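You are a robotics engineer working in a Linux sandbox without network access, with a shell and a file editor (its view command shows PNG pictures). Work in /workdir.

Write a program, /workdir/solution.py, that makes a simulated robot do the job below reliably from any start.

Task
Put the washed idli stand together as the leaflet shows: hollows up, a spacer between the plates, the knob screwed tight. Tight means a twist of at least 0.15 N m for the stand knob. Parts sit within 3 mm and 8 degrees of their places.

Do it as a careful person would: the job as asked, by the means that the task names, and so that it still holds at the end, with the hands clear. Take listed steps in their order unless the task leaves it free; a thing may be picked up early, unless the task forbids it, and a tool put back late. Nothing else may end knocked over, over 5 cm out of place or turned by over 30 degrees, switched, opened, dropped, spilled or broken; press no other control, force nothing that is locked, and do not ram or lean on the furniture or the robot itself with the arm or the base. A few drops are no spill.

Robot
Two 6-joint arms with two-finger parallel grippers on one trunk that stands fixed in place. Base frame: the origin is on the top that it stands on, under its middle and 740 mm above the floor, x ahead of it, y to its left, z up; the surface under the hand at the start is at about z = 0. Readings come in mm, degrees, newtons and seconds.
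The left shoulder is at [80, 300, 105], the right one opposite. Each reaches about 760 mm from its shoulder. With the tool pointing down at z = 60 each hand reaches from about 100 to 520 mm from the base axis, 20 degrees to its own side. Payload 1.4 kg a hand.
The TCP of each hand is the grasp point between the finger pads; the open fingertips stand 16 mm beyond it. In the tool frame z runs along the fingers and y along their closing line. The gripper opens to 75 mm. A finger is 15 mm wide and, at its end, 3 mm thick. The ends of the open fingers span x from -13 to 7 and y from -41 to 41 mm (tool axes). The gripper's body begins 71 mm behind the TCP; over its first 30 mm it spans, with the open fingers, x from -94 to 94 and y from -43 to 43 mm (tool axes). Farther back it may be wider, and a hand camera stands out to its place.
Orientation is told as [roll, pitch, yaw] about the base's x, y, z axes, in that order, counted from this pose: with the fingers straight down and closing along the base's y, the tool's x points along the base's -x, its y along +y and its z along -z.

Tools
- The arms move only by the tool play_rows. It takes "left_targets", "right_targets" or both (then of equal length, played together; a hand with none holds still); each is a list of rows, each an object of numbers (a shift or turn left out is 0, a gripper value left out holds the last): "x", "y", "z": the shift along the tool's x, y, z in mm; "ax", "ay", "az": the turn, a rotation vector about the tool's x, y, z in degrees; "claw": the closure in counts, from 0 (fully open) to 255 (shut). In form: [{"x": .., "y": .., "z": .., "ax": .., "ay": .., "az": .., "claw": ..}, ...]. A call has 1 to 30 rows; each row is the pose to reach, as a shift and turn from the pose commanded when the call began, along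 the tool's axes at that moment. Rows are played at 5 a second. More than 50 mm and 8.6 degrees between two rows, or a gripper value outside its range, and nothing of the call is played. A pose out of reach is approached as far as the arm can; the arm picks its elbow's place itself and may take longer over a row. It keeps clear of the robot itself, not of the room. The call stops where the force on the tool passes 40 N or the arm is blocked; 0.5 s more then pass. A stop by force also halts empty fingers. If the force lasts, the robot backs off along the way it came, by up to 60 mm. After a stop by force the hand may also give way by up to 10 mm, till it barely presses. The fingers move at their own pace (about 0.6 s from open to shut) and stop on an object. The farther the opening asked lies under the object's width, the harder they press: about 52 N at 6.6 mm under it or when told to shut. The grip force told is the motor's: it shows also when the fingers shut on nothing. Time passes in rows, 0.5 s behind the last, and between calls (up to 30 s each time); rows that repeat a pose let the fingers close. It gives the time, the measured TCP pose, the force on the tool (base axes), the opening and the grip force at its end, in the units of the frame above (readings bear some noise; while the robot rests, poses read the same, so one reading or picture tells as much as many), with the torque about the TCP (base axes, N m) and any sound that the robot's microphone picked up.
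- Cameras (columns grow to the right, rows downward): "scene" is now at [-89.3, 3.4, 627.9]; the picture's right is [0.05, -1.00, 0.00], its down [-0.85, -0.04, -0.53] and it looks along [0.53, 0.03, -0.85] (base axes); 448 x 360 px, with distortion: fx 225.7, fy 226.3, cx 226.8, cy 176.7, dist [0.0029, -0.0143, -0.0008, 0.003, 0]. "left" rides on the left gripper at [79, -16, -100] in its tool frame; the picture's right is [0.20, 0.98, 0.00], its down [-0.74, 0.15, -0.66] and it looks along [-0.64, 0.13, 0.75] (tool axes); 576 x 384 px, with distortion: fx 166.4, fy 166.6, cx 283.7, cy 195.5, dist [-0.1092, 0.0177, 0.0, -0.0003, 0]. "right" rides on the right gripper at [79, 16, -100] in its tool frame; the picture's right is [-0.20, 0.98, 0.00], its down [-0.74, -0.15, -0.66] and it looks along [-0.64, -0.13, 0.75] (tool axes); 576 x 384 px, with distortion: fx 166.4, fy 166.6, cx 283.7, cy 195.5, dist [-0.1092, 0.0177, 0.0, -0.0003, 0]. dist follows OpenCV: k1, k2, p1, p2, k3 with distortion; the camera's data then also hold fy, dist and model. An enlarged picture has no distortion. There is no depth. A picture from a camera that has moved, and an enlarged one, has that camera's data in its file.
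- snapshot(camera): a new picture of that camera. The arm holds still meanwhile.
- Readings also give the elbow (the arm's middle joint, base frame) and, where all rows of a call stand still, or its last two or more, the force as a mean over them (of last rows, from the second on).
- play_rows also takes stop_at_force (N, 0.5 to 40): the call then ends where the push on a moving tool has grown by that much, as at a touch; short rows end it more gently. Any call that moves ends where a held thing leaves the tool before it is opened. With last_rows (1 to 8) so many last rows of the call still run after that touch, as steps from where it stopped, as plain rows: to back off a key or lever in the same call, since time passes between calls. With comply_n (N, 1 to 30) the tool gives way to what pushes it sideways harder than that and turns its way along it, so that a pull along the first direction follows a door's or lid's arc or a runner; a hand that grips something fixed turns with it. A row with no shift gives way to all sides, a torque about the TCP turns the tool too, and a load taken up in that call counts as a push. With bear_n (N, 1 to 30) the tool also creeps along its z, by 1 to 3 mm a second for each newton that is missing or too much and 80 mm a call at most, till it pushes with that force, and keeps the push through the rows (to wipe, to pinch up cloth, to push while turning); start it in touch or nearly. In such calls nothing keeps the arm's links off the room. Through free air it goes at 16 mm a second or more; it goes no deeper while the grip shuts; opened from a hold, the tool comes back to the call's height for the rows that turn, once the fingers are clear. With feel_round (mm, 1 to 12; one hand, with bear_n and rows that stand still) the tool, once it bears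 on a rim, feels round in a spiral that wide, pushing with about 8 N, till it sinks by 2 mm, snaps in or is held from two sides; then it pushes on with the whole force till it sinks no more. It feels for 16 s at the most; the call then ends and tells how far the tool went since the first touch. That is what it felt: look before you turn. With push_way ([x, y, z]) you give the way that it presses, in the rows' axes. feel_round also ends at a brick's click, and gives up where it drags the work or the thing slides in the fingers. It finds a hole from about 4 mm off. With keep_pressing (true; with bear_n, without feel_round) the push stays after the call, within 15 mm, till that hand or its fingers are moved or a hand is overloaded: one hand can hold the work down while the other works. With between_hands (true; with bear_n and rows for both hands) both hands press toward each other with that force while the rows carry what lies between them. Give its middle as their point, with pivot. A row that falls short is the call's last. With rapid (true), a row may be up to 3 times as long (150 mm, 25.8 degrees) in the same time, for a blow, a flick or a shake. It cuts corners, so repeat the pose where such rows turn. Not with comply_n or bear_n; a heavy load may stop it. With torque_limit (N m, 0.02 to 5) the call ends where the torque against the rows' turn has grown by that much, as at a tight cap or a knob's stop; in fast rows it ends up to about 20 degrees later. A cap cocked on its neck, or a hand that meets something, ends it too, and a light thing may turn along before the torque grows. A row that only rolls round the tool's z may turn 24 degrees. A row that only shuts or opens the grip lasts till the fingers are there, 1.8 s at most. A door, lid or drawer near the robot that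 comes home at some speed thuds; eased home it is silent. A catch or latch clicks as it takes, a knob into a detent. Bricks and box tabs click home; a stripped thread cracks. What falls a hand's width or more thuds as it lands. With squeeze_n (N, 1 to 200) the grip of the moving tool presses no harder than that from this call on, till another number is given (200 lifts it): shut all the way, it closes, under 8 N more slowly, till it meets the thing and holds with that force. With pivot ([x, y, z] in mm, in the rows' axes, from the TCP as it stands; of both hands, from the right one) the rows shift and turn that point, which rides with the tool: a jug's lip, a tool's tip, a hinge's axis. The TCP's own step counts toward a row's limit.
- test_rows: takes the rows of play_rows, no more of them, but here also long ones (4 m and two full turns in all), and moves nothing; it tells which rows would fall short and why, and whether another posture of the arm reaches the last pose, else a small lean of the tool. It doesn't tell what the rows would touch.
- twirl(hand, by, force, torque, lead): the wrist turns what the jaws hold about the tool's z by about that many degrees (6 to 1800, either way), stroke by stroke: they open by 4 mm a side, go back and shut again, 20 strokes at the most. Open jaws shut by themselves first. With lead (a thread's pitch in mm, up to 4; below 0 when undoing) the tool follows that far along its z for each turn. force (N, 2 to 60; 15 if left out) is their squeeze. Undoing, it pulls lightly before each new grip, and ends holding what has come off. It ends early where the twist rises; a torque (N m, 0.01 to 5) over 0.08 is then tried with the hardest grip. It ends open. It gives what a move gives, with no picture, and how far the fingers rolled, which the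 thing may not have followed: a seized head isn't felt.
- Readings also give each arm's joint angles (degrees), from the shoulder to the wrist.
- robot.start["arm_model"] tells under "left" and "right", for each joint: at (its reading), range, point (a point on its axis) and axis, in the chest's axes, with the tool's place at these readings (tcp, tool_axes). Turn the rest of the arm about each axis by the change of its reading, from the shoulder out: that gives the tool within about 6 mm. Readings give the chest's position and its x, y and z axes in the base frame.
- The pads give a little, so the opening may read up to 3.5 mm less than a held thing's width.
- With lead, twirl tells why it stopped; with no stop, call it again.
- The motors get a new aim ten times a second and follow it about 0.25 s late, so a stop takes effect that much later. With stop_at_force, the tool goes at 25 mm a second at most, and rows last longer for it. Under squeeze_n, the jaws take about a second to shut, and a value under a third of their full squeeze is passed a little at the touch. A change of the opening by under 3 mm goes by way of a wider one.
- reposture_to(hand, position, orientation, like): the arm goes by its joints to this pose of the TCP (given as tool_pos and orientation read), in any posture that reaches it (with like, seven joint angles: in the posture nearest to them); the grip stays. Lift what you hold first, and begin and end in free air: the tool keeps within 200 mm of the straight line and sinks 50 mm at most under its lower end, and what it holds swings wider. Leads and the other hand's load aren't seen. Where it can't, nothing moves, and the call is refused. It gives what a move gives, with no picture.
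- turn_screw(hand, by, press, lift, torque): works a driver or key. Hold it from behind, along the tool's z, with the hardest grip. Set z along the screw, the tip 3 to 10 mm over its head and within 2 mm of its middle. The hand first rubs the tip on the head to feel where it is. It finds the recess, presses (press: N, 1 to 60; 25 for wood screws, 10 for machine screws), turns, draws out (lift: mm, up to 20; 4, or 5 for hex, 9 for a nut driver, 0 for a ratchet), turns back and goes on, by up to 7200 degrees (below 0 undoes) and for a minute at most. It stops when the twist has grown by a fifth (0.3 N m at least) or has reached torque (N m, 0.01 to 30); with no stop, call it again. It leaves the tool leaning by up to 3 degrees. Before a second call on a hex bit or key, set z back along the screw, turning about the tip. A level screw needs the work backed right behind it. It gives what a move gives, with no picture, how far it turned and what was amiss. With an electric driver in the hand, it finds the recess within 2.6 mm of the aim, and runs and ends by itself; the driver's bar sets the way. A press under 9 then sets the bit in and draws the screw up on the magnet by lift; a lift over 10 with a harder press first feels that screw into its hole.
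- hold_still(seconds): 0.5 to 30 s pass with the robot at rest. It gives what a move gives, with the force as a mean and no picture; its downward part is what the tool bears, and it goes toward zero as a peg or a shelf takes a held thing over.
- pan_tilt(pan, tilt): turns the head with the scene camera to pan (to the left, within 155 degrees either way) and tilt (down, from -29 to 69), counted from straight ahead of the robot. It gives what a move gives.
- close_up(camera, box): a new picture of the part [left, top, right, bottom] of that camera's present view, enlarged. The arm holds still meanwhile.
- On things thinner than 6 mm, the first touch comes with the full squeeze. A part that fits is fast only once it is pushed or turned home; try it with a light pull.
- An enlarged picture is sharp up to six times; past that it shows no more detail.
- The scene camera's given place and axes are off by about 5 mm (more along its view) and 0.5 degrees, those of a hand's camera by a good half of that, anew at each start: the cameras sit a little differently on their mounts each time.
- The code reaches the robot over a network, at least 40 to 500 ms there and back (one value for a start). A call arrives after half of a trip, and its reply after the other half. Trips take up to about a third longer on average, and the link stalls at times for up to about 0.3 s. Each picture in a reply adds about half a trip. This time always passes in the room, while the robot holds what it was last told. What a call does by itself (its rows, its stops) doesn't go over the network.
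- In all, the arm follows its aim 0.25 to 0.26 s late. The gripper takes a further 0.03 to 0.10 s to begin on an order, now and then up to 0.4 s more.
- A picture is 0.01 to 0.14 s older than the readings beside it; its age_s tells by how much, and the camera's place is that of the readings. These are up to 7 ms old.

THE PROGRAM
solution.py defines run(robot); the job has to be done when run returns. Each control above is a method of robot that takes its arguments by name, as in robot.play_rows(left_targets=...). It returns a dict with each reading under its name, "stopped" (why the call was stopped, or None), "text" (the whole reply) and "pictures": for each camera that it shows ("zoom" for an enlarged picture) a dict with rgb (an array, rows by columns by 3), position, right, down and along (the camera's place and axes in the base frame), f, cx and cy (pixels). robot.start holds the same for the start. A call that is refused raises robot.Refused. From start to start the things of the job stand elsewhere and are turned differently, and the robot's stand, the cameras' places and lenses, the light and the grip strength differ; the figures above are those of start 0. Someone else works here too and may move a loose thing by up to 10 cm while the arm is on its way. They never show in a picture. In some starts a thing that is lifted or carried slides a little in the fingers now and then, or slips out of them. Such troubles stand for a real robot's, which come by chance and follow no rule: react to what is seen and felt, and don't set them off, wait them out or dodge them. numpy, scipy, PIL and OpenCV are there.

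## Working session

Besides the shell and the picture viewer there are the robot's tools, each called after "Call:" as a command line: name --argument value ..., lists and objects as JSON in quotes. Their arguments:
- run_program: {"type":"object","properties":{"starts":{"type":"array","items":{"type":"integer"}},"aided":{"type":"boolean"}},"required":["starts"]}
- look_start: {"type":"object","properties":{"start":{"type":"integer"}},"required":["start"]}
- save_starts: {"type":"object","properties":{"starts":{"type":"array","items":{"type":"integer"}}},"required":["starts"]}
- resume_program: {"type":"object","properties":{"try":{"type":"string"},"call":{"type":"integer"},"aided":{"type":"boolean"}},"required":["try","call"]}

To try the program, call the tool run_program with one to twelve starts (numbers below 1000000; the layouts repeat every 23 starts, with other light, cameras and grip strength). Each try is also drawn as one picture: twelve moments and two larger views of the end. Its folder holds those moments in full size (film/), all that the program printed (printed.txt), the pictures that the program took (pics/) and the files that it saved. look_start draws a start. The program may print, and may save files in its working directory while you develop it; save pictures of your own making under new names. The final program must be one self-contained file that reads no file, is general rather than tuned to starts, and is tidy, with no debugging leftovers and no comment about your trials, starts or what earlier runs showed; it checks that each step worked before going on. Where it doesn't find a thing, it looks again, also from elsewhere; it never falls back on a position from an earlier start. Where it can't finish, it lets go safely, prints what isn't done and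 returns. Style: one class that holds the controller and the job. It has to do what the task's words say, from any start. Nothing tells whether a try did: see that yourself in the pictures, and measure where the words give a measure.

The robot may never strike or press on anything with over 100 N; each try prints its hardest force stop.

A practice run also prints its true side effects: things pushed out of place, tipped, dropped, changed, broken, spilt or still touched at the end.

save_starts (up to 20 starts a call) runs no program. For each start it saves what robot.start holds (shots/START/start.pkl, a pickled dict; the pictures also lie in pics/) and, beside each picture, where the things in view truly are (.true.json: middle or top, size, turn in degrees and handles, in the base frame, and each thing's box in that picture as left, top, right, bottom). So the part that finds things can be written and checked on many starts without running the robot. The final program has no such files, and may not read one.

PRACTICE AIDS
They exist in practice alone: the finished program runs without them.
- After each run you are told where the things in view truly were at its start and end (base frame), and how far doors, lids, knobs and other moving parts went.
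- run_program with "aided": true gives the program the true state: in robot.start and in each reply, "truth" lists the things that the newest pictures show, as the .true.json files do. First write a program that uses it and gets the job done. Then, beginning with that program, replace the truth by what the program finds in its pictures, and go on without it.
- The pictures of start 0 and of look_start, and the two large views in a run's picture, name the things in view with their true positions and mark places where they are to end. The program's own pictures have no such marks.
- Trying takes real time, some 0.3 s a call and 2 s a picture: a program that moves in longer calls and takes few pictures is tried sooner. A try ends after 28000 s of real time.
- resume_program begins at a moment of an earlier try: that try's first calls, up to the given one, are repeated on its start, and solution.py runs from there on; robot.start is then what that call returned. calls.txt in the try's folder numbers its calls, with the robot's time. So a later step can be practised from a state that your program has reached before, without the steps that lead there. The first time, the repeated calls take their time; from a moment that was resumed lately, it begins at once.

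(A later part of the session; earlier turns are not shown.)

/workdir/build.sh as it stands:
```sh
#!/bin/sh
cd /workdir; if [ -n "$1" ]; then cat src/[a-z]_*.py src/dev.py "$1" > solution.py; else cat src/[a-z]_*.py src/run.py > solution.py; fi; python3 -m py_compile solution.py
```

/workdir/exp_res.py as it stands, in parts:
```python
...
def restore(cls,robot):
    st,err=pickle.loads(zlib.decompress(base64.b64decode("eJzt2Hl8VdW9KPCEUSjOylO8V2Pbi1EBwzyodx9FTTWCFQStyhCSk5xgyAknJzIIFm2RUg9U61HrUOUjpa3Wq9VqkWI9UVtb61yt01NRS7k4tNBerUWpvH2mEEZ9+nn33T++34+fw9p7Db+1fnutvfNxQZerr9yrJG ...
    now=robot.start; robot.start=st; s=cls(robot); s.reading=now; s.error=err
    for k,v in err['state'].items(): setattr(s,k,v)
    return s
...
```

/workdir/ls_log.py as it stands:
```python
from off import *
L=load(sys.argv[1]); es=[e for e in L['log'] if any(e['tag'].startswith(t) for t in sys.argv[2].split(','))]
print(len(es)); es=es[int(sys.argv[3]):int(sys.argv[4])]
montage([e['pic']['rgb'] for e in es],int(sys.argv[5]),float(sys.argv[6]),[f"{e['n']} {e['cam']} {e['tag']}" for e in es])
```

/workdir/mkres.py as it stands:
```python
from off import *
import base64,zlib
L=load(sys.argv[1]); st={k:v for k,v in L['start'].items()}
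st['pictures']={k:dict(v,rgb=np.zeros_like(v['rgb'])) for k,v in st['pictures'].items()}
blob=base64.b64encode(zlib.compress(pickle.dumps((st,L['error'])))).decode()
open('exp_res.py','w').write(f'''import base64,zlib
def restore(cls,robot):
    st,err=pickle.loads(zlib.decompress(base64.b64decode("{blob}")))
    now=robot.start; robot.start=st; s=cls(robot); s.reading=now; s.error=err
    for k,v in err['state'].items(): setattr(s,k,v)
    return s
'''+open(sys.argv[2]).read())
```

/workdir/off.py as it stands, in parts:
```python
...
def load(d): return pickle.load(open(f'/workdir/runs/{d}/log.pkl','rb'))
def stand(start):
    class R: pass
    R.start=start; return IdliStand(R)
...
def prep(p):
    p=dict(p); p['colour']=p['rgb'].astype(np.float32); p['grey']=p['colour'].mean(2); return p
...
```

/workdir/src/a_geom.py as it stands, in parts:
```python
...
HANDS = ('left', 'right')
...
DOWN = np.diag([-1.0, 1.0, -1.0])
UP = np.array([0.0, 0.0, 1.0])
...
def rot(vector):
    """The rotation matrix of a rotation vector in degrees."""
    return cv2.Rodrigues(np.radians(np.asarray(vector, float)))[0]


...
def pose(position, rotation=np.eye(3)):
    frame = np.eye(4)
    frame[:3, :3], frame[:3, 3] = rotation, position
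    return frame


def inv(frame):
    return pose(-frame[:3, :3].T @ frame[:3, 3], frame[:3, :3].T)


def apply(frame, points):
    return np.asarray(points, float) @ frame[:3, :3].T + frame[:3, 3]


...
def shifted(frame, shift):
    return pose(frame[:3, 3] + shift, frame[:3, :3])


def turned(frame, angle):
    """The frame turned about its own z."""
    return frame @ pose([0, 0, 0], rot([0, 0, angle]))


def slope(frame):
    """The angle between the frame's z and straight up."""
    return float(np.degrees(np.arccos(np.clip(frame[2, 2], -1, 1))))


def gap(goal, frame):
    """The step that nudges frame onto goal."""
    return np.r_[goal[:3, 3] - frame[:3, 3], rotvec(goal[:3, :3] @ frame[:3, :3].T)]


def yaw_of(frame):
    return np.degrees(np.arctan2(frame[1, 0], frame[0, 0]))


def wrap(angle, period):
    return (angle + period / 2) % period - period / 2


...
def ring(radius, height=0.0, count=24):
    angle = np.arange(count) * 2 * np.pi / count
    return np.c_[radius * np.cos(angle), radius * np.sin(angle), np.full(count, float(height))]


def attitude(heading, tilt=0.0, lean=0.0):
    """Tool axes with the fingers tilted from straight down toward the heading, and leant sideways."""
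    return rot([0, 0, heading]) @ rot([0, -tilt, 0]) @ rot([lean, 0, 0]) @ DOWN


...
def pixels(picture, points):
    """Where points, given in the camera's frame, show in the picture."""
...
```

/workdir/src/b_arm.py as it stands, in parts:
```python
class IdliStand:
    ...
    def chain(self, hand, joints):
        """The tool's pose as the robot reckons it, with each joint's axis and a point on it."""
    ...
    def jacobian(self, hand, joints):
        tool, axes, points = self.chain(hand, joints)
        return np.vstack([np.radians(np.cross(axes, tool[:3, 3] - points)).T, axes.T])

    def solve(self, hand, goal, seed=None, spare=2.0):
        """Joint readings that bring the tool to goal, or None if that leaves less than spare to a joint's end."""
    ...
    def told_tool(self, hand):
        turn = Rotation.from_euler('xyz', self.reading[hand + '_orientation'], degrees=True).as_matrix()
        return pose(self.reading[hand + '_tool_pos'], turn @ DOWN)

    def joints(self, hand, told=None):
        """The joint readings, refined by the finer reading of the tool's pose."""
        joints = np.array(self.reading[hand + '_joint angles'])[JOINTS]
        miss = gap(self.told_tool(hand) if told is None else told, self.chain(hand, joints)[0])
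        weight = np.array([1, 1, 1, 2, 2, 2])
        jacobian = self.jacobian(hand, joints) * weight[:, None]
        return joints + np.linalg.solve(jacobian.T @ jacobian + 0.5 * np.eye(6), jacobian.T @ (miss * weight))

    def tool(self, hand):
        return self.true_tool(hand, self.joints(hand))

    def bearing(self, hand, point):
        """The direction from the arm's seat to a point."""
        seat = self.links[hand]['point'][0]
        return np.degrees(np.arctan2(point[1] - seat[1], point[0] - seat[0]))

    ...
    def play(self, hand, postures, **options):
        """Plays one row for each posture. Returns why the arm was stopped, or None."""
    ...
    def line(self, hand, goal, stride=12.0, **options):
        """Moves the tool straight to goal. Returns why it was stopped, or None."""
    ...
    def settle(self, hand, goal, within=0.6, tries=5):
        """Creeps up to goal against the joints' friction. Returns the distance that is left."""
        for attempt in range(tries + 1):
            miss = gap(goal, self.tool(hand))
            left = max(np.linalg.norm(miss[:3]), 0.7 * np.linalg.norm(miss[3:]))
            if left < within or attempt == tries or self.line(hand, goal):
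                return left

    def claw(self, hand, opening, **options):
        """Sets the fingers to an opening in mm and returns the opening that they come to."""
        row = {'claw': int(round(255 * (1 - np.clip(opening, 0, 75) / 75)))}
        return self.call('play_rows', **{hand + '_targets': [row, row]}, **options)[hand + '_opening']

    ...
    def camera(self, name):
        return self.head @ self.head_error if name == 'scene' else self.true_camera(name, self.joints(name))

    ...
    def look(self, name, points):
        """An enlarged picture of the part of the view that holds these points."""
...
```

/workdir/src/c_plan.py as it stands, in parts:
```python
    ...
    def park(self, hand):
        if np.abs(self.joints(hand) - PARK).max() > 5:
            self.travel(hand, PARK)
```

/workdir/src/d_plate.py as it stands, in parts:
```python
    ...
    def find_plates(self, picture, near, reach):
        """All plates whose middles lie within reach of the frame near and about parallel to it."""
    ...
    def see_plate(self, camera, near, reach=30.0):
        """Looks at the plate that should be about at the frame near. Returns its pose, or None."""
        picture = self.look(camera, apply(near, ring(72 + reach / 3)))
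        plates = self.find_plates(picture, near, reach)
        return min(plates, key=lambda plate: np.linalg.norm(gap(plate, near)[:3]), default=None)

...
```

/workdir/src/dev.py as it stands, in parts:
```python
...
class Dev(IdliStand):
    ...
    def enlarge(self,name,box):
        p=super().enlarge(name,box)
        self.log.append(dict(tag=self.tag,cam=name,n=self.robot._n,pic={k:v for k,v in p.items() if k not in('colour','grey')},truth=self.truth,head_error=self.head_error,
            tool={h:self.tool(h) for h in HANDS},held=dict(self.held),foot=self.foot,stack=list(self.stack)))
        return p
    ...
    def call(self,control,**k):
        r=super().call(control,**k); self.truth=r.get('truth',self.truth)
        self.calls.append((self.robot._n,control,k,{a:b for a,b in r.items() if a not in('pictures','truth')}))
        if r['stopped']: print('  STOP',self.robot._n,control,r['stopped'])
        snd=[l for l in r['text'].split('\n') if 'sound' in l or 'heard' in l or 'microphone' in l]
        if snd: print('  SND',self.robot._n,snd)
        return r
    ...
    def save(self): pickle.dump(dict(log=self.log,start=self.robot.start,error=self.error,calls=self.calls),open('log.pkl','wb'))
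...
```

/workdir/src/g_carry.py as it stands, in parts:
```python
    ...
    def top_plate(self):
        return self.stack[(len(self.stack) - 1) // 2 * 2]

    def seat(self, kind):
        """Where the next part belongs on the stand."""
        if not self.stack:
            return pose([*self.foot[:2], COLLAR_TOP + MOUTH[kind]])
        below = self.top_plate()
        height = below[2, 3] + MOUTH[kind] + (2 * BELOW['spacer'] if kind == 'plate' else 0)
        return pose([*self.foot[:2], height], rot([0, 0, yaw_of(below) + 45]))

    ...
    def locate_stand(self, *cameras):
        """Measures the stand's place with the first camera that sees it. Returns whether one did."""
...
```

```bash
cd /workdir && head -60 runs/012_start5/printed.txt | cut -c1-200
```

```text
  2 121.0 434.8 [294.29 -90.18 158.01] F [2.9, -0.3, 1.4] T [-0.09, 0.26, 0.01] op 31.8 54.9
heading 40.542397504000824 41.679966701918765
  3 (-64, np.float64(120.1)) 437.3 [295.71 -90.84 157.11] F [-1.5, -0.8, 8.5] T [-0.58, 0.26, 0.04] op 31.8 54.8
      [('idli plat', [302.0, -94.0, 113.0], 174.0, 1), ('stand kno', [301.0, -94.0, 141.0], -105.0, 1)]
  10 (-129, np.float64(120.5)) 449.8 [297.67 -90.44 158.36] F [-1.9, 0.2, 8.5] T [-0.63, 0.12, 0.03] op 31.8 54.6
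      [('idli plat', [306.0, -94.0, 113.0], 169.0, 1), ('stand kno', [305.0, -94.0, 141.0], 128.0, 1)]
  18 (-130, np.float64(119.7)) 463.1 [303.4  -90.1  157.39] F [-2.8, -0.3, 7.4] T [-0.76, -0.02, 0.08] op 32.3 55.1
      [('idli plat', [312.0, -94.0, 113.0], 162.0, 1), ('stand kno', [311.0, -94.0, 140.0], 1.0, 1)]
  26 (-129, np.float64(119.8)) 476.5 [308.31 -90.16 157.89] F [-1.0, 0.4, 10.0] T [-0.66, 0.22, 0.08] op 32.0 54.9
      [('idli plat', [316.0, -94.0, 113.0], 157.0, 1), ('stand kno', [315.0, -94.0, 140.0], -126.0, 1)]
  34 (-130, np.float64(118.9)) 490.4 [315.93 -91.01 156.76] F [-0.8, -0.2, 7.7] T [-0.65, 0.25, 0.05] op 32.2 55.2
      [('idli plat', [324.0, -95.0, 113.0], 149.0, 1), ('stand kno', [323.0, -95.0, 140.0], 106.0, 1)]
  41 (-129, np.float64(118.9)) 503.3 [321.54 -91.87 156.78] F [1.1, 1.6, 11.1] T [-0.67, 0.23, 0.02] op 32.2 54.6
      [('idli plat', [330.0, -96.0, 113.0], 142.0, 1), ('stand kno', [329.0, -96.0, 139.0], -22.0, 1)]
  48 (-129, np.float64(117.8)) 515.7 [328.47 -94.16 155.35] F [-1.8, -0.4, 7.0] T [-0.64, 0.27, 0.03] op 32.1 55.3
      [('idli plat', [337.0, -99.0, 113.0], 134.0, 1), ('stand kno', [336.0, -99.0, 139.0], -149.0, 1)]
  55 (-130, np.float64(117.9)) 528.3 [332.73 -96.62 155.57] F [-0.8, 0.7, 7.6] T [-0.61, 0.32, 0.08] op 32.1 55.0
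      [('idli plat', [341.0, -101.0, 113.0], 129.0, 1), ('stand kno', [340.0, -101.0, 138.0], 84.0, 1)]
  63 (-130, np.float64(118.4)) 541.7 [338.38 -99.32 156.3 ] F [-1.9, 0.7, 7.4] T [-0.54, 0.43, 0.08] op 32.0 55.1
      [('idli plat', [345.0, -103.0, 113.0], 125.0, 1), ('stand kno', [344.0, -103.0, 138.0], -45.0, 1)]
  71 (-131, np.float64(117.1)) 554.9 [ 339.99 -100.11  154.83] F [-0.8, 1.2, 8.1] T [-0.59, 0.32, -0.01] op 32.3 54.8
      [('idli plat', [347.0, -104.0, 113.0], 122.0, 1), ('stand kno', [347.0, -104.0, 138.0], -173.0, 1)]
  79 (-130, np.float64(116.7)) 568.3 [340.6  -99.42 153.11] F [0.8, 1.5, 10.7] T [-0.63, 0.43, 0.09] op 32.3 54.8
      [('idli plat', [348.0, -104.0, 113.0], 121.0, 1), ('stand kno', [348.0, -104.0, 137.0], 58.0, 1)]
  86 (-130, np.float64(116.2)) 581.3 [342.9  -99.88 153.63] F [-1.7, -0.6, 7.2] T [-0.58, 0.11, 0.07] op 32.1 54.9
      [('idli plat', [350.0, -104.0, 113.0], 120.0, 1), ('stand kno', [349.0, -104.0, 137.0], -69.0, 1)]
  94 (-129, np.float64(115.6)) 595.1 [ 344.3  -100.07  153.26] F [-2.7, -0.1, 8.0] T [-0.58, 0.16, 0.05] op 32.2 55.2
      [('idli plat', [351.0, -104.0, 113.0], 119.0, 1), ('stand kno', [350.0, -104.0, 136.0], 164.0, 1)]
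  101 (-130, np.float64(114.7)) 607.5 [346.39 -99.48 151.94] F [-4.5, -0.2, 7.8] T [-0.6, 0.12, -0.02] op 32.0 55.2
      [('idli plat', [354.0, -104.0, 113.0], 116.0, 1), ('stand kno', [353.0, -104.0, 136.0], 35.0, 1)]
  108 (-130, np.float64(114.9)) 620.1 [347.81 -98.64 152.23] F [-1.7, 1.2, 6.8] T [-0.56, 0.26, 0.06] op 32.0 54.9
      [('idli plat', [356.0, -104.0, 113.0], 114.0, 1), ('stand kno', [355.0, -103.0, 135.0], -92.0, 1)]
  115 (-130, np.float64(114.3)) 632.4 [349.91 -99.12 152.56] F [-3.9, 0.3, 6.8] T [-0.66, 0.0, 0.01] op 31.8 55.3
      [('idli plat', [357.0, -103.0, 113.0], 114.0, 1), ('stand kno', [357.0, -103.0, 135.0], 140.0, 1)]
  123 (-130, np.float64(113.9)) 645.7 [351.51 -99.23 151.95] F [-1.8, 1.1, 9.2] T [-0.6, 0.27, 0.02] op 32.0 55.3
      [('idli plat', [359.0, -103.0, 113.0], 112.0, 1), ('stand kno', [358.0, -104.0, 135.0], 13.0, 1)]
  131 (-130, np.float64(113.8)) 659.6 [357.52 -99.18 150.9 ] F [-0.5, 0.5, 7.7] T [-0.58, 0.26, 0.09] op 32.4 54.7
      [('idli plat', [366.0, -104.0, 113.0], 105.0, 1), ('stand kno', [365.0, -104.0, 134.0], -115.0, 1)]
  STOP 139 play_rows stopped in row 7 (right hand): the torque grew by the amount asked; the commanded pose is now the measured one
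  139 (-129, np.float64(113.4)) 672.3 [ 357.9  -102.01  150.93] F [-1.9, -0.6, 0.2] T [0.0, 0.07, -0.07] op 32.3 54.4
time: 672.3
left_tool_pos: [389.1, 341.4, 387.5]
left_orientation: [89.3, 0.2, -90.2]
left_ft_force: [-0.7, 0.7, 0.1]
left_torque: [-0.01, 0.0, 0.0]
left_opening: 16.6
left_grasp_force: 0.1
left_joint angles: [0.6, -39.9, 0.0, 124.6, 6.1, 90.4, -90.2]
left_elbow: [-92.1, 304.1, 309.1]
right_tool_pos: [362.4, -107.4, 150.4]
right_orientation: [1.0, -22.5, 69.8]
right_ft_force: [-1.9, -0.6, 0.2]
right_torque: [0.0, 0.07, -0.07]
right_opening: 32.3
right_grasp_force: 54.4
right_joint angles: [29.8, 10.9, 0.0, 86.6, 65.5, 75.0, -37.9]
right_elbow: [120.8, -266.3, 361.2]
right joints allow a turn about the tool's z of: [160.0, -80.0]
chest position: [0.0, -0.0, 105.1]
chest axes: [[1.0, 0.0, 0.0], [0.0, 1.0, 0.0], [0.0, 0.0, 1.0]]
```

View /workdir/runs/012_start5/film.png

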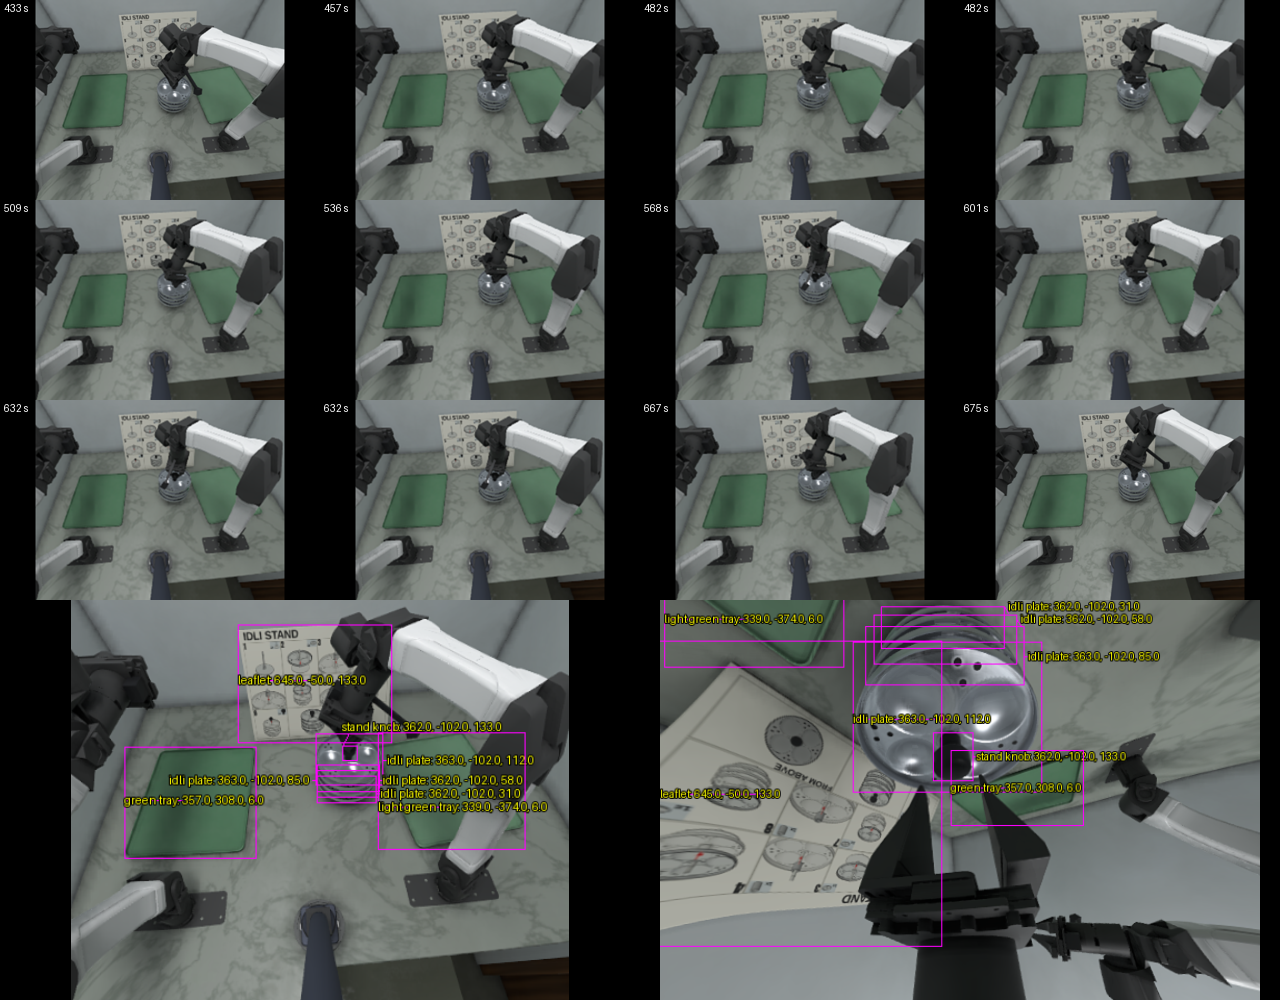

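```bash
cd /workdir
cat > an6.py <<'E'
from off import *
L0=load(sys.argv[1]); L=load(sys.argv[2]); s=stand(L0['start']); s.error=L0['error']; h='right'; print(s.error[h])
for n,c,k,r in L['calls'][:int(sys.argv[3])]:
    if 'left_tool_pos' not in r: continue
    s.reading=r; T=s.tool(h); hd=yaw_of(T@pose([0,0,0],DOWN))
    print(n,len(k.get(h+'_targets',[])),apply(T,[1.5,0,9]),'hd %.0f tilt %.1f lean %.2f'%(hd,180-slope(T),np.degrees(T[2,1])),r[h+'_ft_force'],r[h+'_torque'],r[h+'_opening'])
for e in L['log'][:12]:
    P=s.find_plates(prep(e['pic']),e['stack'][6],30)
    if P: print(e['n'],P[0][:3,3],np.degrees(P[0][:2,2]),yaw_of(P[0]),[t['centre'] for t in e['truth'] if 'knob' in t['name']])
E
python3 an6.py 010_start5 012_start5 34
```

```text
[-3.34  1.5  -0.86 -0.04 -0.71  0.39  0.25 -0.2   0.24 -0.68  0.25 -0.01 -0.    0.14  0.01  0.35  0.31  0.    2.8   2.48 -3.21 -0.57 -0.1  -0.04]
2 1 [295.88 -88.88 149.12] hd 41 tilt 22.5 lean -0.25 [2.9, -0.3, 1.4] [-0.09, 0.26, 0.01] 31.8
3 9 [297.88 -91.6  148.28] hd -23 tilt 24.1 lean 0.77 [-1.5, -0.8, 8.5] [-0.58, 0.26, 0.04] 31.8
5 2 [297.92 -90.51 138.78] hd -23 tilt 23.3 lean 0.26 [-0.9, -0.4, 0.2] [-0.07, 0.02, 0.02] 46.1
6 18 [297.51 -86.18 132.96] hd 106 tilt 24.1 lean 0.51 [-0.2, 0.3, -0.3] [-0.05, -0.03, -0.03] 46.1
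8 2 [298.82 -90.5  150.17] hd 106 tilt 22.3 lean 0.09 [0.6, 0.9, -0.2] [0.07, 0.01, 0.05] 46.1
9 2 [297.89 -91.02 150.54] hd 106 tilt 22.2 lean 0.35 [-0.7, -0.1, 0.0] [0.12, -0.23, 0.03] 31.9
10 18 [299.94 -91.1  149.55] hd -22 tilt 24.5 lean 1.39 [-1.9, 0.2, 8.5] [-0.63, 0.12, 0.03] 31.8
12 2 [297.73 -90.2  135.88] hd -23 tilt 23.1 lean 0.13 [-0.1, 0.0, 0.3] [-0.07, -0.01, 0.04] 45.8
13 18 [298.53 -91.09 132.16] hd 106 tilt 23.4 lean 0.34 [-1.5, 0.5, -1.4] [-0.01, -0.01, -0.01] 45.8
15 2 [303.08 -89.43 149.86] hd 107 tilt 22.6 lean -0.03 [0.4, 0.7, 1.4] [-0.05, -0.04, -0.03] 45.8
16 1 [302.14 -89.7  149.55] hd 106 tilt 22.0 lean -0.01 [0.6, 0.0, 0.9] [0.04, 0.03, 0.05] 45.8
17 2 [301.5  -90.12 149.34] hd 106 tilt 22.0 lean 0.26 [-0.8, 0.5, 0.7] [0.04, -0.18, -0.04] 32.3
18 18 [305.66 -90.75 148.58] hd -22 tilt 24.4 lean 1.46 [-2.8, -0.3, 7.4] [-0.76, -0.02, 0.08] 32.3
20 2 [303.89 -91.35 137.74] hd -23 tilt 23.5 lean 0.41 [-0.3, -1.1, 0.3] [-0.05, -0.03, 0.03] 46.4
21 18 [303.09 -90.8  130.35] hd 106 tilt 24.1 lean 1.33 [-1.2, -0.3, -1.0] [-0.01, -0.08, -0.04] 46.4
23 2 [307.76 -89.7  150.26] hd 106 tilt 22.6 lean 0.35 [-1.0, -1.2, -1.2] [0.02, -0.03, -0.02] 46.4
24 1 [308.23 -89.57 149.95] hd 106 tilt 21.9 lean 0.16 [0.3, -0.8, 0.5] [-0.01, -0.02, 0.0] 46.4
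25 2 [307.74 -89.48 149.75] hd 106 tilt 21.8 lean 0.17 [0.0, 0.2, 1.0] [0.0, 0.09, 0.01] 32.0
26 18 [310.5  -90.83 149.06] hd -22 tilt 24.0 lean 1.20 [-1.0, 0.4, 10.0] [-0.66, 0.22, 0.08] 32.0
28 2 [308.97 -90.58 133.68] hd -23 tilt 22.5 lean -0.23 [-1.4, 0.6, -0.6] [-0.07, 0.03, -0.02] 45.9
29 18 [309.08 -90.32 131.52] hd 106 tilt 22.9 lean -0.36 [-0.6, -0.7, -1.5] [-0.04, -0.04, -0.02] 45.9
31 2 [312.32 -88.98 147.98] hd 106 tilt 22.5 lean 0.19 [-2.0, -1.2, -2.0] [0.0, -0.01, 0.0] 45.9
32 1 [312.72 -89.11 148.57] hd 107 tilt 22.0 lean 0.18 [2.2, 0.2, 1.0] [0.11, 0.01, 0.06] 45.9
33 2 [312.24 -89.43 148.58] hd 107 tilt 22.1 lean 0.30 [0.5, 0.4, 1.2] [-0.03, -0.01, 0.04] 32.4
34 18 [318.22 -91.73 147.96] hd -23 tilt 24.7 lean 1.27 [-0.8, -0.2, 7.7] [-0.65, 0.25, 0.05] 32.2
7 [298.26 -90.12 112.94] [ 0.21 -0.  ] -95.71173639159127 [[301.0, -93.0, 141.0]]
14 [302.41 -89.65 113.19] [ 0.21 -0.  ] -100.52476635651531 [[305.0, -92.0, 140.0]]
22 [308.39 -89.49 112.94] [0.27 0.01] -107.58182702862776 [[312.0, -92.0, 140.0]]
30 [313.16 -89.75 113.25] [0.2  0.01] -112.5081858795299 [[316.0, -93.0, 139.0]]
38 [320.96 -90.54 113.25] [ 0.22 -0.07] -120.91813504180647 [[324.0, -94.0, 139.0]]
45 [326.78 -92.14 112.99] [ 0.22 -0.09] -127.2472838084757 [[330.0, -95.0, 138.0]]
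```

```bash
cd /workdir && cat > exp6.py <<'E'
def run(robot):
    Dev.see=lambda s,k,c,n: s.see_plate(c,n)
    s=restore(Dev,robot)
    try: go(s)
    finally: s.save()
def go(s):
    h='right'; s.tag='screw'
    PAD=np.array([1.5,0,9])
    def pad(): return apply(s.tool(h),PAD)
    def head(): return yaw_of(s.tool(h)@pose([0,0,0],DOWN))
    def arc(to,end,tilt=22,step=7.5,**o):
        a=wrap(to-head(),360); T=s.tool(h); R=attitude(to,tilt); n=int(abs(a)/step)+1; q=s.joints(h); Q=[]; p=pad(); h0=head()
        for i in range(1,n+1):
            R=attitude(h0+a*i/n,tilt); q=s.solve(h,pose(p+(end-p)*i/n-R@PAD,R),q,spare=-1); Q.append(q)
        return s.play(h,Q,**o)
    def tt(): return [(t['centre'],t['yaw'],t['tilt']) for t in s.truth if t['centre'][2]>100 and 'leaf' not in t['name']]
    def sh(tag): r=s.reading; T=s.tool(h); print(tag,pad(),'ln %.1f'%np.degrees(T[2,1]),r[h+'_ft_force'],r[h+'_torque'],r[h+'_opening'],r[h+'_grasp_force'])
    b=s.bearing(h,s.foot); z=121.3+28.5; home=s.foot.copy()
    for k in range(22):
        st=arc(b-62,np.r_[s.foot[:2],z-0.45-(3 if k==0 else 0)],torque_limit=0.12); sh(k); z-=0.43
        s.claw(h,45); y=yaw_of(s.top_plate())
        s.locate_stand(h); print('    ',s.foot-home,'%.1f'%wrap(yaw_of(s.top_plate())-y,90),tt())
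        if st or abs(wrap(yaw_of(s.top_plate())-y,90))>12: break
        arc(b+62,np.r_[s.foot[:2],z]); R=attitude(b+62,22)
        s.settle(h,pose(np.r_[s.foot[:2],z]-R@PAD,R),1,2); s.claw(h,0,squeeze_n=12 if k<9 else 25)
    print('call',s.robot._n)
    arc(b+25,np.r_[s.foot[:2],z]); R=attitude(b+25,22); s.settle(h,pose(np.r_[s.foot[:2],z]-R@PAD,R),1,2); s.claw(h,0,squeeze_n=200); sh('shut')
    s.line(h,shifted(s.tool(h),-14*UP),stride=4); sh('press')
    def spin(a):
        K=pose(pad()); s.line(h,turned(K,a)@inv(K)@s.tool(h)); s.locate_stand(h); sh('%.1f %.1f'%(head(),yaw_of(s.top_plate())))
    for i in range(7): spin(-5)
    print(tt())
    for i in range(7): spin(3)
    print(tt())
E
python3 mkres.py 010_start5 exp6.py && ./build.sh exp_res.py
```

```text
(no output)
```

Call:
resume_program --try "010_start5" --call 321 --aided true

```text
start 5: the program ran to its end; ended at 698 s after 145 calls; force stops 0; side effects: idli knob is still touched; picture: runs/013_start5/film.png
truly, at the start (base frame, mm): idli stand foot middle [300.0, -93.0, 65.0], turned -70.0 degrees; idli plate middle [275.0, 255.0, 16.0], turned -92.0 degrees; idli plate middle [253.0, -329.0, 16.0], turned -63.0 degrees; spacer sleeve middle [261.0, -513.0, 16.0], turned 130.0 degrees; idli plate middle [439.0, 360.0, 16.0], turned -52.0 degrees; spacer sleeve middle [360.0, 81.0, 12.0], turned 6.0 degrees; idli plate middle [425.0, -418.0, 16.0], turned -23.0 degrees; stand knob middle [432.0, -271.0, 24.0], turned -83.0 degrees; green tray middle [357.0, 308.0, 6.0], turned -92.0 degrees; light green tray middle [339.0, -374.0, 6.0], turned -83.0 degrees; leaflet middle [645.0, -50.0, 133.0], turned -90.0 degrees
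truly, at the end (base frame, mm): idli stand foot middle [307.0, -88.0, 65.0], turned -89.0 degrees; idli plate middle [308.0, -89.0, 112.0], turned 155.0 degrees; idli plate middle [307.0, -89.0, 58.0], turned -24.0 degrees; idli plate middle [307.0, -89.0, 85.0], turned -159.0 degrees; idli plate middle [306.0, -88.0, 31.0], turned 21.0 degrees; stand knob middle [307.0, -88.0, 133.0], turned -70.0 degrees; light green tray middle [339.0, -374.0, 6.0], turned -83.0 degrees; leaflet middle [645.0, -50.0, 133.0], turned -90.0 degrees; green tray middle [357.0, 308.0, 6.0], turned -92.0 degrees
 0.1 [([304.0, -91.0, 112.0], 170.0, 0), ([303.0, -91.0, 135.0], -29.0, 0)]
15 [299.57 -87.47 142.17] ln 0.2 [-1.8, -1.7, 0.7] [0.01, -0.01, 0.02] 32.5 20.8
     [4.17 1.05 0.  ] -0.6 [([305.0, -91.0, 112.0], 169.0, 0), ([304.0, -91.0, 134.0], -153.0, 0)]
16 [300.62 -87.91 142.74] ln 0.7 [-1.5, -0.7, -0.1] [-0.21, 0.11, 0.01] 32.5 21.2
     [4.8  0.52 0.  ] -0.2 [([305.0, -91.0, 112.0], 169.0, 0), ([304.0, -91.0, 134.0], 82.0, 0)]
17 [303.07 -88.04 141.94] ln 0.5 [0.4, 1.6, 1.1] [-0.24, 0.13, 0.04] 32.4 21.7
     [7.31 0.75 0.  ] -4.3 [([308.0, -92.0, 112.0], 165.0, 0), ([307.0, -91.0, 133.0], -41.0, 0)]
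  STOP 113 play_rows stopped in row 3 (right hand): the torque grew by the amount asked; the commanded pose is now the measured one
18 [302.45 -87.27 142.21] ln 0.5 [0.3, 0.2, -0.2] [-0.02, 0.12, -0.07] 32.5 21.3
     [6.64 1.69 0.  ] 0.5 [([307.0, -91.0, 112.0], 165.0, 0), ([307.0, -91.0, 133.0], -56.0, 0)]
call 115
shut [302.4  -87.32 141.08] ln 0.3 [1.5, -0.5, -0.3] [0.02, -0.03, -0.02] 32.0 55.1
press [301.88 -87.21 140.65] ln -0.1 [1.8, 0.1, 5.4] [0.03, 0.61, 0.04] 32.0 55.4
62.4 -104.1 [302.32 -87.37 140.5 ] ln -0.0 [2.2, -0.9, 8.3] [0.06, 0.29, 0.08] 32.0 55.0
57.9 -105.2 [302.39 -86.63 140.55] ln -0.1 [1.3, -0.8, 8.0] [-0.02, 0.18, 0.13] 32.0 54.7
53.4 -105.8 [302.31 -86.26 140.35] ln -0.1 [-0.6, -2.0, 5.1] [0.12, 0.13, 0.27] 32.0 54.8
48.6 -107.0 [302.79 -86.75 140.5 ] ln -0.1 [2.4, -0.6, 7.7] [-0.11, 0.38, 0.31] 32.0 55.2
44.2 -107.8 [301.97 -85.59 140.28] ln -0.1 [0.0, -1.4, 7.1] [0.02, 0.03, 0.19] 32.0 54.8
38.9 -111.8 [302.01 -85.23 140.29] ln -0.2 [-0.6, -2.0, 5.7] [0.02, 0.14, 0.15] 32.0 54.8
34.1 -115.7 [302.24 -85.38 140.7 ] ln -0.2 [0.2, -1.1, 5.5] [-0.06, 0.03, 0.18] 32.0 55.1
[([307.0, -89.0, 112.0], 154.0, 0), ([306.0, -88.0, 133.0], -88.0, 0)]
34.4 -115.4 [302.34 -85.27 140.71] ln -0.2 [-0.7, 0.9, 6.5] [0.08, 0.11, -0.06] 32.0 55.1
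36.7 -114.3 [303.01 -85.67 140.63] ln -0.2 [0.5, -0.3, 6.4] [0.22, 0.3, -0.1] 32.0 54.9
39.9 -114.3 [303.11 -85.86 140.43] ln -0.1 [-2.3, 0.1, 4.6] [-0.03, 0.04, -0.2] 32.0 55.4
42.6 -114.1 [303.15 -85.71 140.41] ln -0.2 [-1.3, -1.2, 4.9] [0.14, 0.14, -0.09] 32.0 55.1
45.8 -114.0 [303.26 -85.8  140.5 ] ln -0.1 [-2.2, -0.2, 5.9] [-0.01, 0.03, -0.25] 32.0 54.7
48.8 -114.0 [303.19 -85.82 140.4 ] ln -0.2 [-0.7, -0.9, 4.7] [0.13, 0.15, -0.07] 32.0 55.1
52.2 -113.9 [303.19 -85.71 140.4 ] ln -0.1 [-1.7, -0.4, 4.2] [0.08, 0.14, -0.08] 32.0 54.7
[([308.0, -89.0, 112.0], 155.0, 0), ([307.0, -88.0, 133.0], -70.0, 0)]
```

```bash
cd /workdir && head -32 runs/013_start5/printed.txt | cut -c1-200
```

```text
0 [296.83 -90.48 148.8 ] ln 0.4 [0.9, -1.6, 0.8] [-0.34, 0.22, 0.03] 31.8 54.9
     [ 0.57 -0.51  0.  ] -0.5 [([301.0, -93.0, 112.0], 174.0, 0), ([300.0, -93.0, 141.0], -103.0, 0)]
1 [296.59 -89.72 149.62] ln 0.5 [-1.7, -1.0, 1.1] [-0.02, 0.03, 0.06] 32.7 11.1
     [ 0.71 -0.91  0.  ] -0.0 [([301.0, -93.0, 112.0], 174.0, 0), ([300.0, -93.0, 140.0], 134.0, 0)]
2 [297.64 -90.44 149.07] ln 0.4 [0.6, 0.3, 2.9] [-0.13, 0.07, 0.06] 32.5 13.7
     [ 0.52 -0.75  0.  ] -0.0 [([301.0, -93.0, 112.0], 174.0, 0), ([300.0, -93.0, 140.0], 10.0, 0)]
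3 [295.77 -89.24 147.5 ] ln 0.4 [-0.4, -1.5, 0.6] [-0.03, 0.07, 0.05] 32.8 15.3
     [ 0.79 -0.47  0.  ] -0.2 [([301.0, -93.0, 112.0], 174.0, 0), ([300.0, -93.0, 139.0], -113.0, 0)]
4 [296.04 -89.12 148.09] ln 0.3 [-1.5, -2.6, 0.2] [0.04, -0.03, 0.03] 32.7 14.9
     [ 1.2  -0.64  0.  ] -0.5 [([302.0, -93.0, 112.0], 174.0, 0), ([301.0, -93.0, 139.0], 124.0, 0)]
5 [295.64 -88.07 147.27] ln 0.2 [-2.7, -3.7, -1.0] [0.16, -0.04, 0.08] 32.5 14.5
     [ 1.86 -0.8   0.  ] -0.5 [([302.0, -93.0, 112.0], 173.0, 0), ([301.0, -92.0, 138.0], 1.0, 0)]
6 [296.91 -88.73 146.93] ln 0.5 [-1.2, -2.0, 0.0] [-0.01, 0.02, 0.09] 32.7 12.9
     [ 2.07 -1.09  0.  ] -0.1 [([302.0, -93.0, 112.0], 173.0, 0), ([301.0, -92.0, 138.0], -122.0, 0)]
7 [296.34 -89.14 145.98] ln 0.4 [-2.1, -1.7, 0.3] [0.01, -0.01, 0.03] 32.5 14.5
     [ 2.48 -0.91  0.  ] -0.1 [([302.0, -93.0, 112.0], 173.0, 0), ([301.0, -92.0, 138.0], 115.0, 0)]
8 [296.85 -89.21 145.99] ln 0.5 [-2.2, -0.8, 0.1] [0.0, 0.03, 0.04] 32.5 14.8
     [ 2.09 -0.6   0.  ] 0.0 [([302.0, -93.0, 112.0], 173.0, 0), ([301.0, -92.0, 137.0], -8.0, 0)]
9 [297.08 -88.84 145.18] ln 0.6 [-1.5, -3.3, 0.2] [0.19, -0.05, 0.04] 32.6 13.5
     [ 1.84 -0.46  0.  ] 0.0 [([302.0, -93.0, 112.0], 173.0, 0), ([301.0, -92.0, 137.0], -132.0, 0)]
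10 [297.39 -88.87 145.01] ln 0.2 [-1.3, -2.2, 0.9] [0.0, -0.06, 0.04] 32.7 21.2
     [ 1.9  -0.36  0.  ] -0.1 [([302.0, -93.0, 112.0], 173.0, 0), ([301.0, -92.0, 136.0], 104.0, 0)]
11 [298.81 -88.46 145.22] ln 0.2 [0.6, 1.2, 3.0] [-0.27, 0.1, 0.02] 32.2 21.5
     [3.39 0.05 0.  ] -2.1 [([303.0, -92.0, 112.0], 171.0, 0), ([303.0, -91.0, 136.0], -19.0, 0)]
12 [297.43 -87.28 144.05] ln 0.1 [-1.4, -1.7, -0.4] [0.01, -0.02, 0.03] 32.4 21.4
     [3.15 0.98 0.  ] 0.1 [([303.0, -92.0, 112.0], 171.0, 0), ([303.0, -91.0, 135.0], -143.0, 0)]
13 [299.8  -88.34 143.81] ln 0.5 [-3.5, -1.9, 0.0] [-0.08, -0.02, 0.07] 32.7 21.7
     [3.92 0.71 0.  ] -1.0 [([304.0, -91.0, 112.0], 170.0, 0), ([303.0, -91.0, 135.0], 94.0, 0)]
14 [299.17 -87.56 142.48] ln 0.4 [-1.8, -1.0, 0.7] [-0.08, 0.09, 0.04] 32.6 21.7
     [3.74 0.96 0.  ] 0.1 [([304.0, -91.0, 112.0], 170.0, 0), ([303.0, -91.0, 135.0], -29.0, 0)]
15 [299.57 -87.47 142.17] ln 0.2 [-1.8, -1.7, 0.7] [0.01, -0.01, 0.02] 32.5 20.8
     [4.17 1.05 0.  ] -0.6 [([305.0, -91.0, 112.0], 169.0, 0), ([304.0, -91.0, 134.0], -153.0, 0)]
```

```bash
cd /workdir && head -3 runs/013_start5/calls.txt; sed -n '112,120p' runs/013_start5/calls.txt; tail -2 runs/013_start5/calls.txt; wc -l runs/013_start5/calls.txt; sed -n '433,440p' runs/013_start5/calls.txt
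```

```text
1 4.6 s play_rows
2 9.3 s play_rows
3 9.4 s snapshot
112 178.1 s play_rows
113 178.9 s play_rows
114 179.8 s play_rows
115 181.4 s play_rows
116 184.1 s play_rows
117 184.2 s close_up
118 188.2 s play_rows
119 188.3 s close_up
120 188.5 s close_up
465 698.1 s play_rows
466 698.3 s close_up
466 runs/013_start5/calls.txt
433 677.5 s play_rows
434 678.7 s play_rows
435 678.8 s close_up
436 680.2 s play_rows
437 681.4 s play_rows
438 682.9 s play_rows
439 683.7 s play_rows
440 683.8 s close_up
```

```bash
cd /workdir && python3 - <<'E'
s=open('exp6.py').read()
a=s.index("    b=s.bearing"); 
s=s[:a]+'''    s.locate_stand(h); b=s.bearing(h,s.foot); z=113.7+28.5
    def spin(a,dz=0):
        K=pose(pad()); st=s.line(h,shifted(turned(K,a),dz*UP)@inv(K)@s.tool(h)); s.locate_stand(h); sh('%.1f %.1f'%(head(),yaw_of(s.top_plate())))
    for press in (28,40):
        arc(b+22,np.r_[s.foot[:2],z]); R=attitude(b+22,22); s.settle(h,pose(np.r_[s.foot[:2],z]-R@PAD,R),1,2); s.claw(h,0,squeeze_n=200); sh('shut')
        s.line(h,shifted(s.tool(h),-press*UP),stride=4); sh('press'); s.locate_stand(h); print(tt())
        for i in range(8): spin(-6)
        print(tt())
        s.line(h,shifted(s.tool(h),press*UP),stride=4); sh('relax'); s.claw(h,45); sh('open'); s.locate_stand(h); print(tt())
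'''
open('exp6.py','w').write(s)
E
python3 mkres.py 010_start5 exp6.py && ./build.sh exp_res.py
```

```text
(no output)
```

Call:
resume_program --try "013_start5" --call 434 --aided true

```text
start 5: the program ran to its end; ended at 718 s after 48 calls; force stops 0; side effects: idli knob is still touched; picture: runs/014_start5/film.png
truly, at the start (base frame, mm): idli stand foot middle [300.0, -93.0, 65.0], turned -70.0 degrees; idli plate middle [275.0, 255.0, 16.0], turned -92.0 degrees; idli plate middle [253.0, -329.0, 16.0], turned -63.0 degrees; spacer sleeve middle [261.0, -513.0, 16.0], turned 130.0 degrees; idli plate middle [439.0, 360.0, 16.0], turned -52.0 degrees; spacer sleeve middle [360.0, 81.0, 12.0], turned 6.0 degrees; idli plate middle [425.0, -418.0, 16.0], turned -23.0 degrees; stand knob middle [432.0, -271.0, 24.0], turned -83.0 degrees; green tray middle [357.0, 308.0, 6.0], turned -92.0 degrees; light green tray middle [339.0, -374.0, 6.0], turned -83.0 degrees; leaflet middle [645.0, -50.0, 133.0], turned -90.0 degrees
truly, at the end (base frame, mm): idli stand foot middle [329.0, -65.0, 65.0], turned -140.0 degrees; idli plate middle [329.0, -66.0, 112.0], turned 103.0 degrees; idli plate middle [329.0, -66.0, 58.0], turned -76.0 degrees; idli plate middle [329.0, -66.0, 85.0], turned 149.0 degrees; idli plate middle [329.0, -65.0, 31.0], turned -31.0 degrees; stand knob middle [329.0, -65.0, 133.0], turned -151.0 degrees; leaflet middle [645.0, -50.0, 133.0], turned -90.0 degrees; light green tray middle [339.0, -374.0, 6.0], turned -83.0 degrees; green tray middle [357.0, 308.0, 6.0], turned -92.0 degrees
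23, 0.01] 32.1 55.3
press [302.   -87.81 140.61] ln -0.2 [1.7, -2.1, 16.0] [0.06, 0.81, 0.11] 32.2 55.0
[([307.0, -91.0, 112.0], 165.0, 0), ([306.0, -91.0, 133.0], -56.0, 0)]
58.0 -104.1 [302.02 -87.92 140.56] ln -0.4 [-2.0, -4.0, 13.1] [0.18, 0.22, 0.09] 32.2 55.4
52.6 -104.2 [301.89 -87.75 140.59] ln -0.4 [-1.7, -4.1, 12.5] [0.28, 0.27, 0.21] 32.2 54.7
47.0 -104.9 [301.67 -87.13 140.7 ] ln -0.4 [-3.3, -5.2, 13.5] [0.24, 0.19, 0.31] 32.2 55.1
41.4 -105.4 [301.62 -87.01 140.81] ln -0.4 [-1.1, -2.3, 14.8] [-0.1, 0.32, 0.36] 32.2 54.6
35.9 -106.4 [301.16 -86.28 140.53] ln -0.5 [-2.2, -4.5, 11.7] [0.23, 0.2, 0.27] 32.2 55.2
30.3 -110.3 [301.2  -84.66 140.53] ln -0.5 [-3.0, -3.8, 11.2] [0.11, 0.14, 0.32] 32.2 54.8
23.9 -116.1 [304.79 -83.53 140.5 ] ln -0.4 [-3.1, -0.2, 10.4] [-0.37, -0.07, 0.17] 32.2 55.3
17.4 -122.2 [307.63 -81.14 140.41] ln -0.4 [-4.3, -1.2, 8.9] [-0.27, -0.23, 0.06] 32.2 55.0
[([313.0, -84.0, 112.0], 147.0, 0), ([312.0, -83.0, 133.0], -102.0, 0)]
relax [308.75 -78.79 142.29] ln -1.0 [-1.0, -1.0, 0.2] [0.36, -0.22, 0.01] 32.2 55.0
open [306.76 -81.74 141.66] ln -1.7 [0.0, 0.2, -1.6] [0.07, -0.01, 0.0] 45.1 0.0
[([312.0, -83.0, 112.0], 146.0, 0), ([311.0, -82.0, 133.0], -103.0, 0)]
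shut [307.71 -80.47 141.88] ln 0.5 [-0.5, 1.0, -0.2] [-0.15, -0.11, -0.03] 32.5 54.7
press [306.51 -79.56 139.95] ln -0.7 [-3.0, -4.9, 19.3] [0.18, 0.44, 0.13] 32.5 55.1
[([312.0, -83.0, 112.0], 146.0, 0), ([311.0, -82.0, 133.0], -103.0, 0)]
59.1 -125.4 [307.81 -78.68 138.54] ln -0.7 [-5.4, -4.4, 15.9] [0.0, 0.11, 0.13] 32.5 55.1
53.5 -131.0 [309.43 -73.66 139.9 ] ln -0.9 [-2.7, -2.6, 18.1] [0.01, 0.07, 0.12] 32.5 55.5
47.6 -136.5 [313.77 -70.7  139.61] ln -0.9 [-4.2, -5.2, 13.9] [-0.04, -0.07, 0.23] 32.5 55.1
41.9 -141.5 [316.41 -67.86 139.49] ln -1.0 [-2.4, -2.6, 16.3] [-0.05, 0.04, 0.26] 32.5 55.6
36.0 -147.3 [319.72 -65.96 139.63] ln -1.1 [-3.1, -1.9, 13.8] [-0.08, -0.03, 0.2] 32.5 54.9
30.1 -152.5 [321.24 -65.48 139.59] ln -1.1 [-1.3, -3.0, 12.7] [0.06, 0.11, 0.31] 31.8 54.6
24.1 -158.4 [325.14 -63.52 139.25] ln -1.2 [-2.9, -2.2, 12.8] [0.0, -0.06, 0.22] 31.8 55.0
18.4 -163.5 [326.51 -62.81 139.26] ln -1.2 [-1.4, -1.8, 12.0] [-0.07, -0.03, 0.28] 31.8 55.2
[([333.0, -65.0, 112.0], 106.0, 0), ([333.0, -64.0, 133.0], -148.0, 0)]
relax [323.87 -61.85 141.96] ln -2.3 [-0.2, 0.0, 0.1] [0.48, -0.14, -0.01] 31.8 54.8
open [315.87 -71.37 140.33] ln -3.8 [0.2, 0.2, -0.7] [0.04, -0.02, 0.0] 44.8 0.2
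[([329.0, -66.0, 112.0], 103.0, 0), ([329.0, -65.0, 133.0], -151.0, 0)]
```

```bash
cd /workdir && cat > an7.py <<'E'
from off import *
L0=load('010_start5'); L=load(sys.argv[1]); s=stand(L0['start']); h='right'
def ik(T,q):
    for _ in range(30):
        d=np.linalg.solve(s.jacobian(h,q),gap(T,s.chain(h,q)[0])); q=q+d*min(1,20/(np.abs(d).max()+1e-9))
    return q
C=None; D=[]; TT=[]
for n,c,k,r in L['calls']:
    if 'left_tool_pos' not in r: continue
    s.reading=r; q=s.joints(h)
    if C is None: C=s.told_tool(h); continue
    row=k[h+'_targets'][-1]; v=np.array([row.get(a,0) for a in ('x','y','z','ax','ay','az')]); C=C@pose(v[:3],rot(v[3:]))
    d=q-ik(C,q); J=s.jacobian(h,q); J[:3]*=180/np.pi/1000; tau=J.T@np.r_[r[h+'_ft_force'],r[h+'_torque']]
    D.append(d); TT.append(tau)
D=np.array(D); TT=np.array(TT)
for j in range(6):
    p=np.polyfit(np.radians(D[:,j]),TT[:,j],1); print(j,p,np.std(TT[:,j]),np.std(np.polyval(p,np.radians(D[:,j]))-TT[:,j]))
print(np.c_[D,TT][:16])
E
python3 an7.py 014_start5
```

```text
0 [50.07 -0.13] 0.3425120913176452 0.2837732201158618
1 [75.85  0.36] 2.1173868229174317 0.526950077585769
2 [64.21 -0.65] 1.663975209199102 0.5197721584092456
3 [5.36 0.06] 0.3586349752569724 0.29226428138764077
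4 [ 4.49 -0.02] 0.14503352939792724 0.137781324144919
5 [8.6  0.02] 0.15905173611310008 0.06340830010011278
[[ 0.06 -0.15  0.15 -0.04 -0.15 -0.04 -0.21  0.19 -0.32 -0.31 -0.05  0.01]
 [-0.28 -2.74 -2.63  2.38 -0.68  0.33 -0.75 -4.19 -4.27 -0.24 -0.3   0.11]
 [-0.31 -3.03 -2.28  2.07 -0.87 -0.29 -0.48 -4.04 -3.07  0.3  -0.12  0.02]
 [-0.29 -3.03 -2.29  2.1  -1.05 -0.89 -0.45 -3.88 -2.96  0.25 -0.18 -0.08]
 [-0.19 -3.01 -2.34  2.08 -1.13 -1.15 -0.28 -4.31 -2.9   0.6  -0.15 -0.21]
 [-0.16 -3.13 -2.22  1.92 -1.2  -1.45  0.02 -4.24 -3.77 -0.   -0.11 -0.31]
 [-0.01 -3.2  -2.08  1.71 -1.31 -1.86 -0.37 -3.71 -2.61  0.41 -0.03 -0.23]
 [ 0.25 -3.28 -1.93  1.27 -1.24 -1.99  0.02 -3.55 -2.39  0.51 -0.08 -0.3 ]
 [ 0.11 -3.26 -1.75  0.26 -0.91 -1.85  0.77 -3.08 -2.5   0.16  0.01 -0.26]
 [ 0.28 -2.95 -1.92 -0.42 -0.38 -1.43  0.68 -2.9  -1.87  0.44  0.1  -0.19]
 [ 0.28 -0.55  0.91 -2.77 -0.5  -0.09 -0.03 -0.53 -0.16 -0.08 -0.09  0.08]
 [ 0.4  -0.56  0.94 -1.99  0.01  0.07  0.05  0.44  0.39 -0.02 -0.09  0.04]
 [ 0.39 -0.33  0.27 -0.44  0.74  0.35  0.05  0.21  0.46  0.26 -0.02  0.03]
 [ 0.16 -0.2   0.13 -0.13  0.48  0.12 -0.17 -0.26 -0.87 -0.62  0.1  -0.04]
 [ 0.3  -0.22  0.18 -0.11  0.37  0.34  0.33  0.08  0.02 -0.04  0.01  0.01]
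 [ 0.11 -4.11 -3.56  3.4  -0.3   0.38 -0.46 -5.95 -4.55  0.4  -0.37  0.11]]
```

```bash
cd /workdir
cat > exp7.py <<'E'
def run(robot):
    s=Dev(robot)
    try: go(s)
    finally: s.save()
def go(s):
    for h in HANDS: s.park(h)
    r=s.call('snapshot',camera='scene'); T=s.truth; s.error['T']=T; s.error['snap']=r['pictures']['scene']
    s.tag='tile'
    rows=pixels(s.lens['scene'],apply(inv(s.camera('scene')),[[570,0,20],[-10,0,0]]))[:,1]; print(rows)
    for top in np.linspace(rows[0]-8,rows[1]+8-90,2):
        for left in np.linspace(0,448-112,5): s.enlarge('scene',[left,top,left+112,top+90])
    for t in T:
        c=np.array(t['centre'],float)
        if 'spacer' in t['name'] or 'knob' in t['name']: s.tag=t['name']; s.look('scene',[c])
        if 'foot' in t['name']: s.tag='foot'; s.look('scene',c*[1,1,0]+np.r_[ring(70),ring(10,135)])
    print([(t['centre'],t['tilt']) for t in T if 'spacer' in t['name']])
E
./build.sh exp7.py
```

```text
(no output)
```

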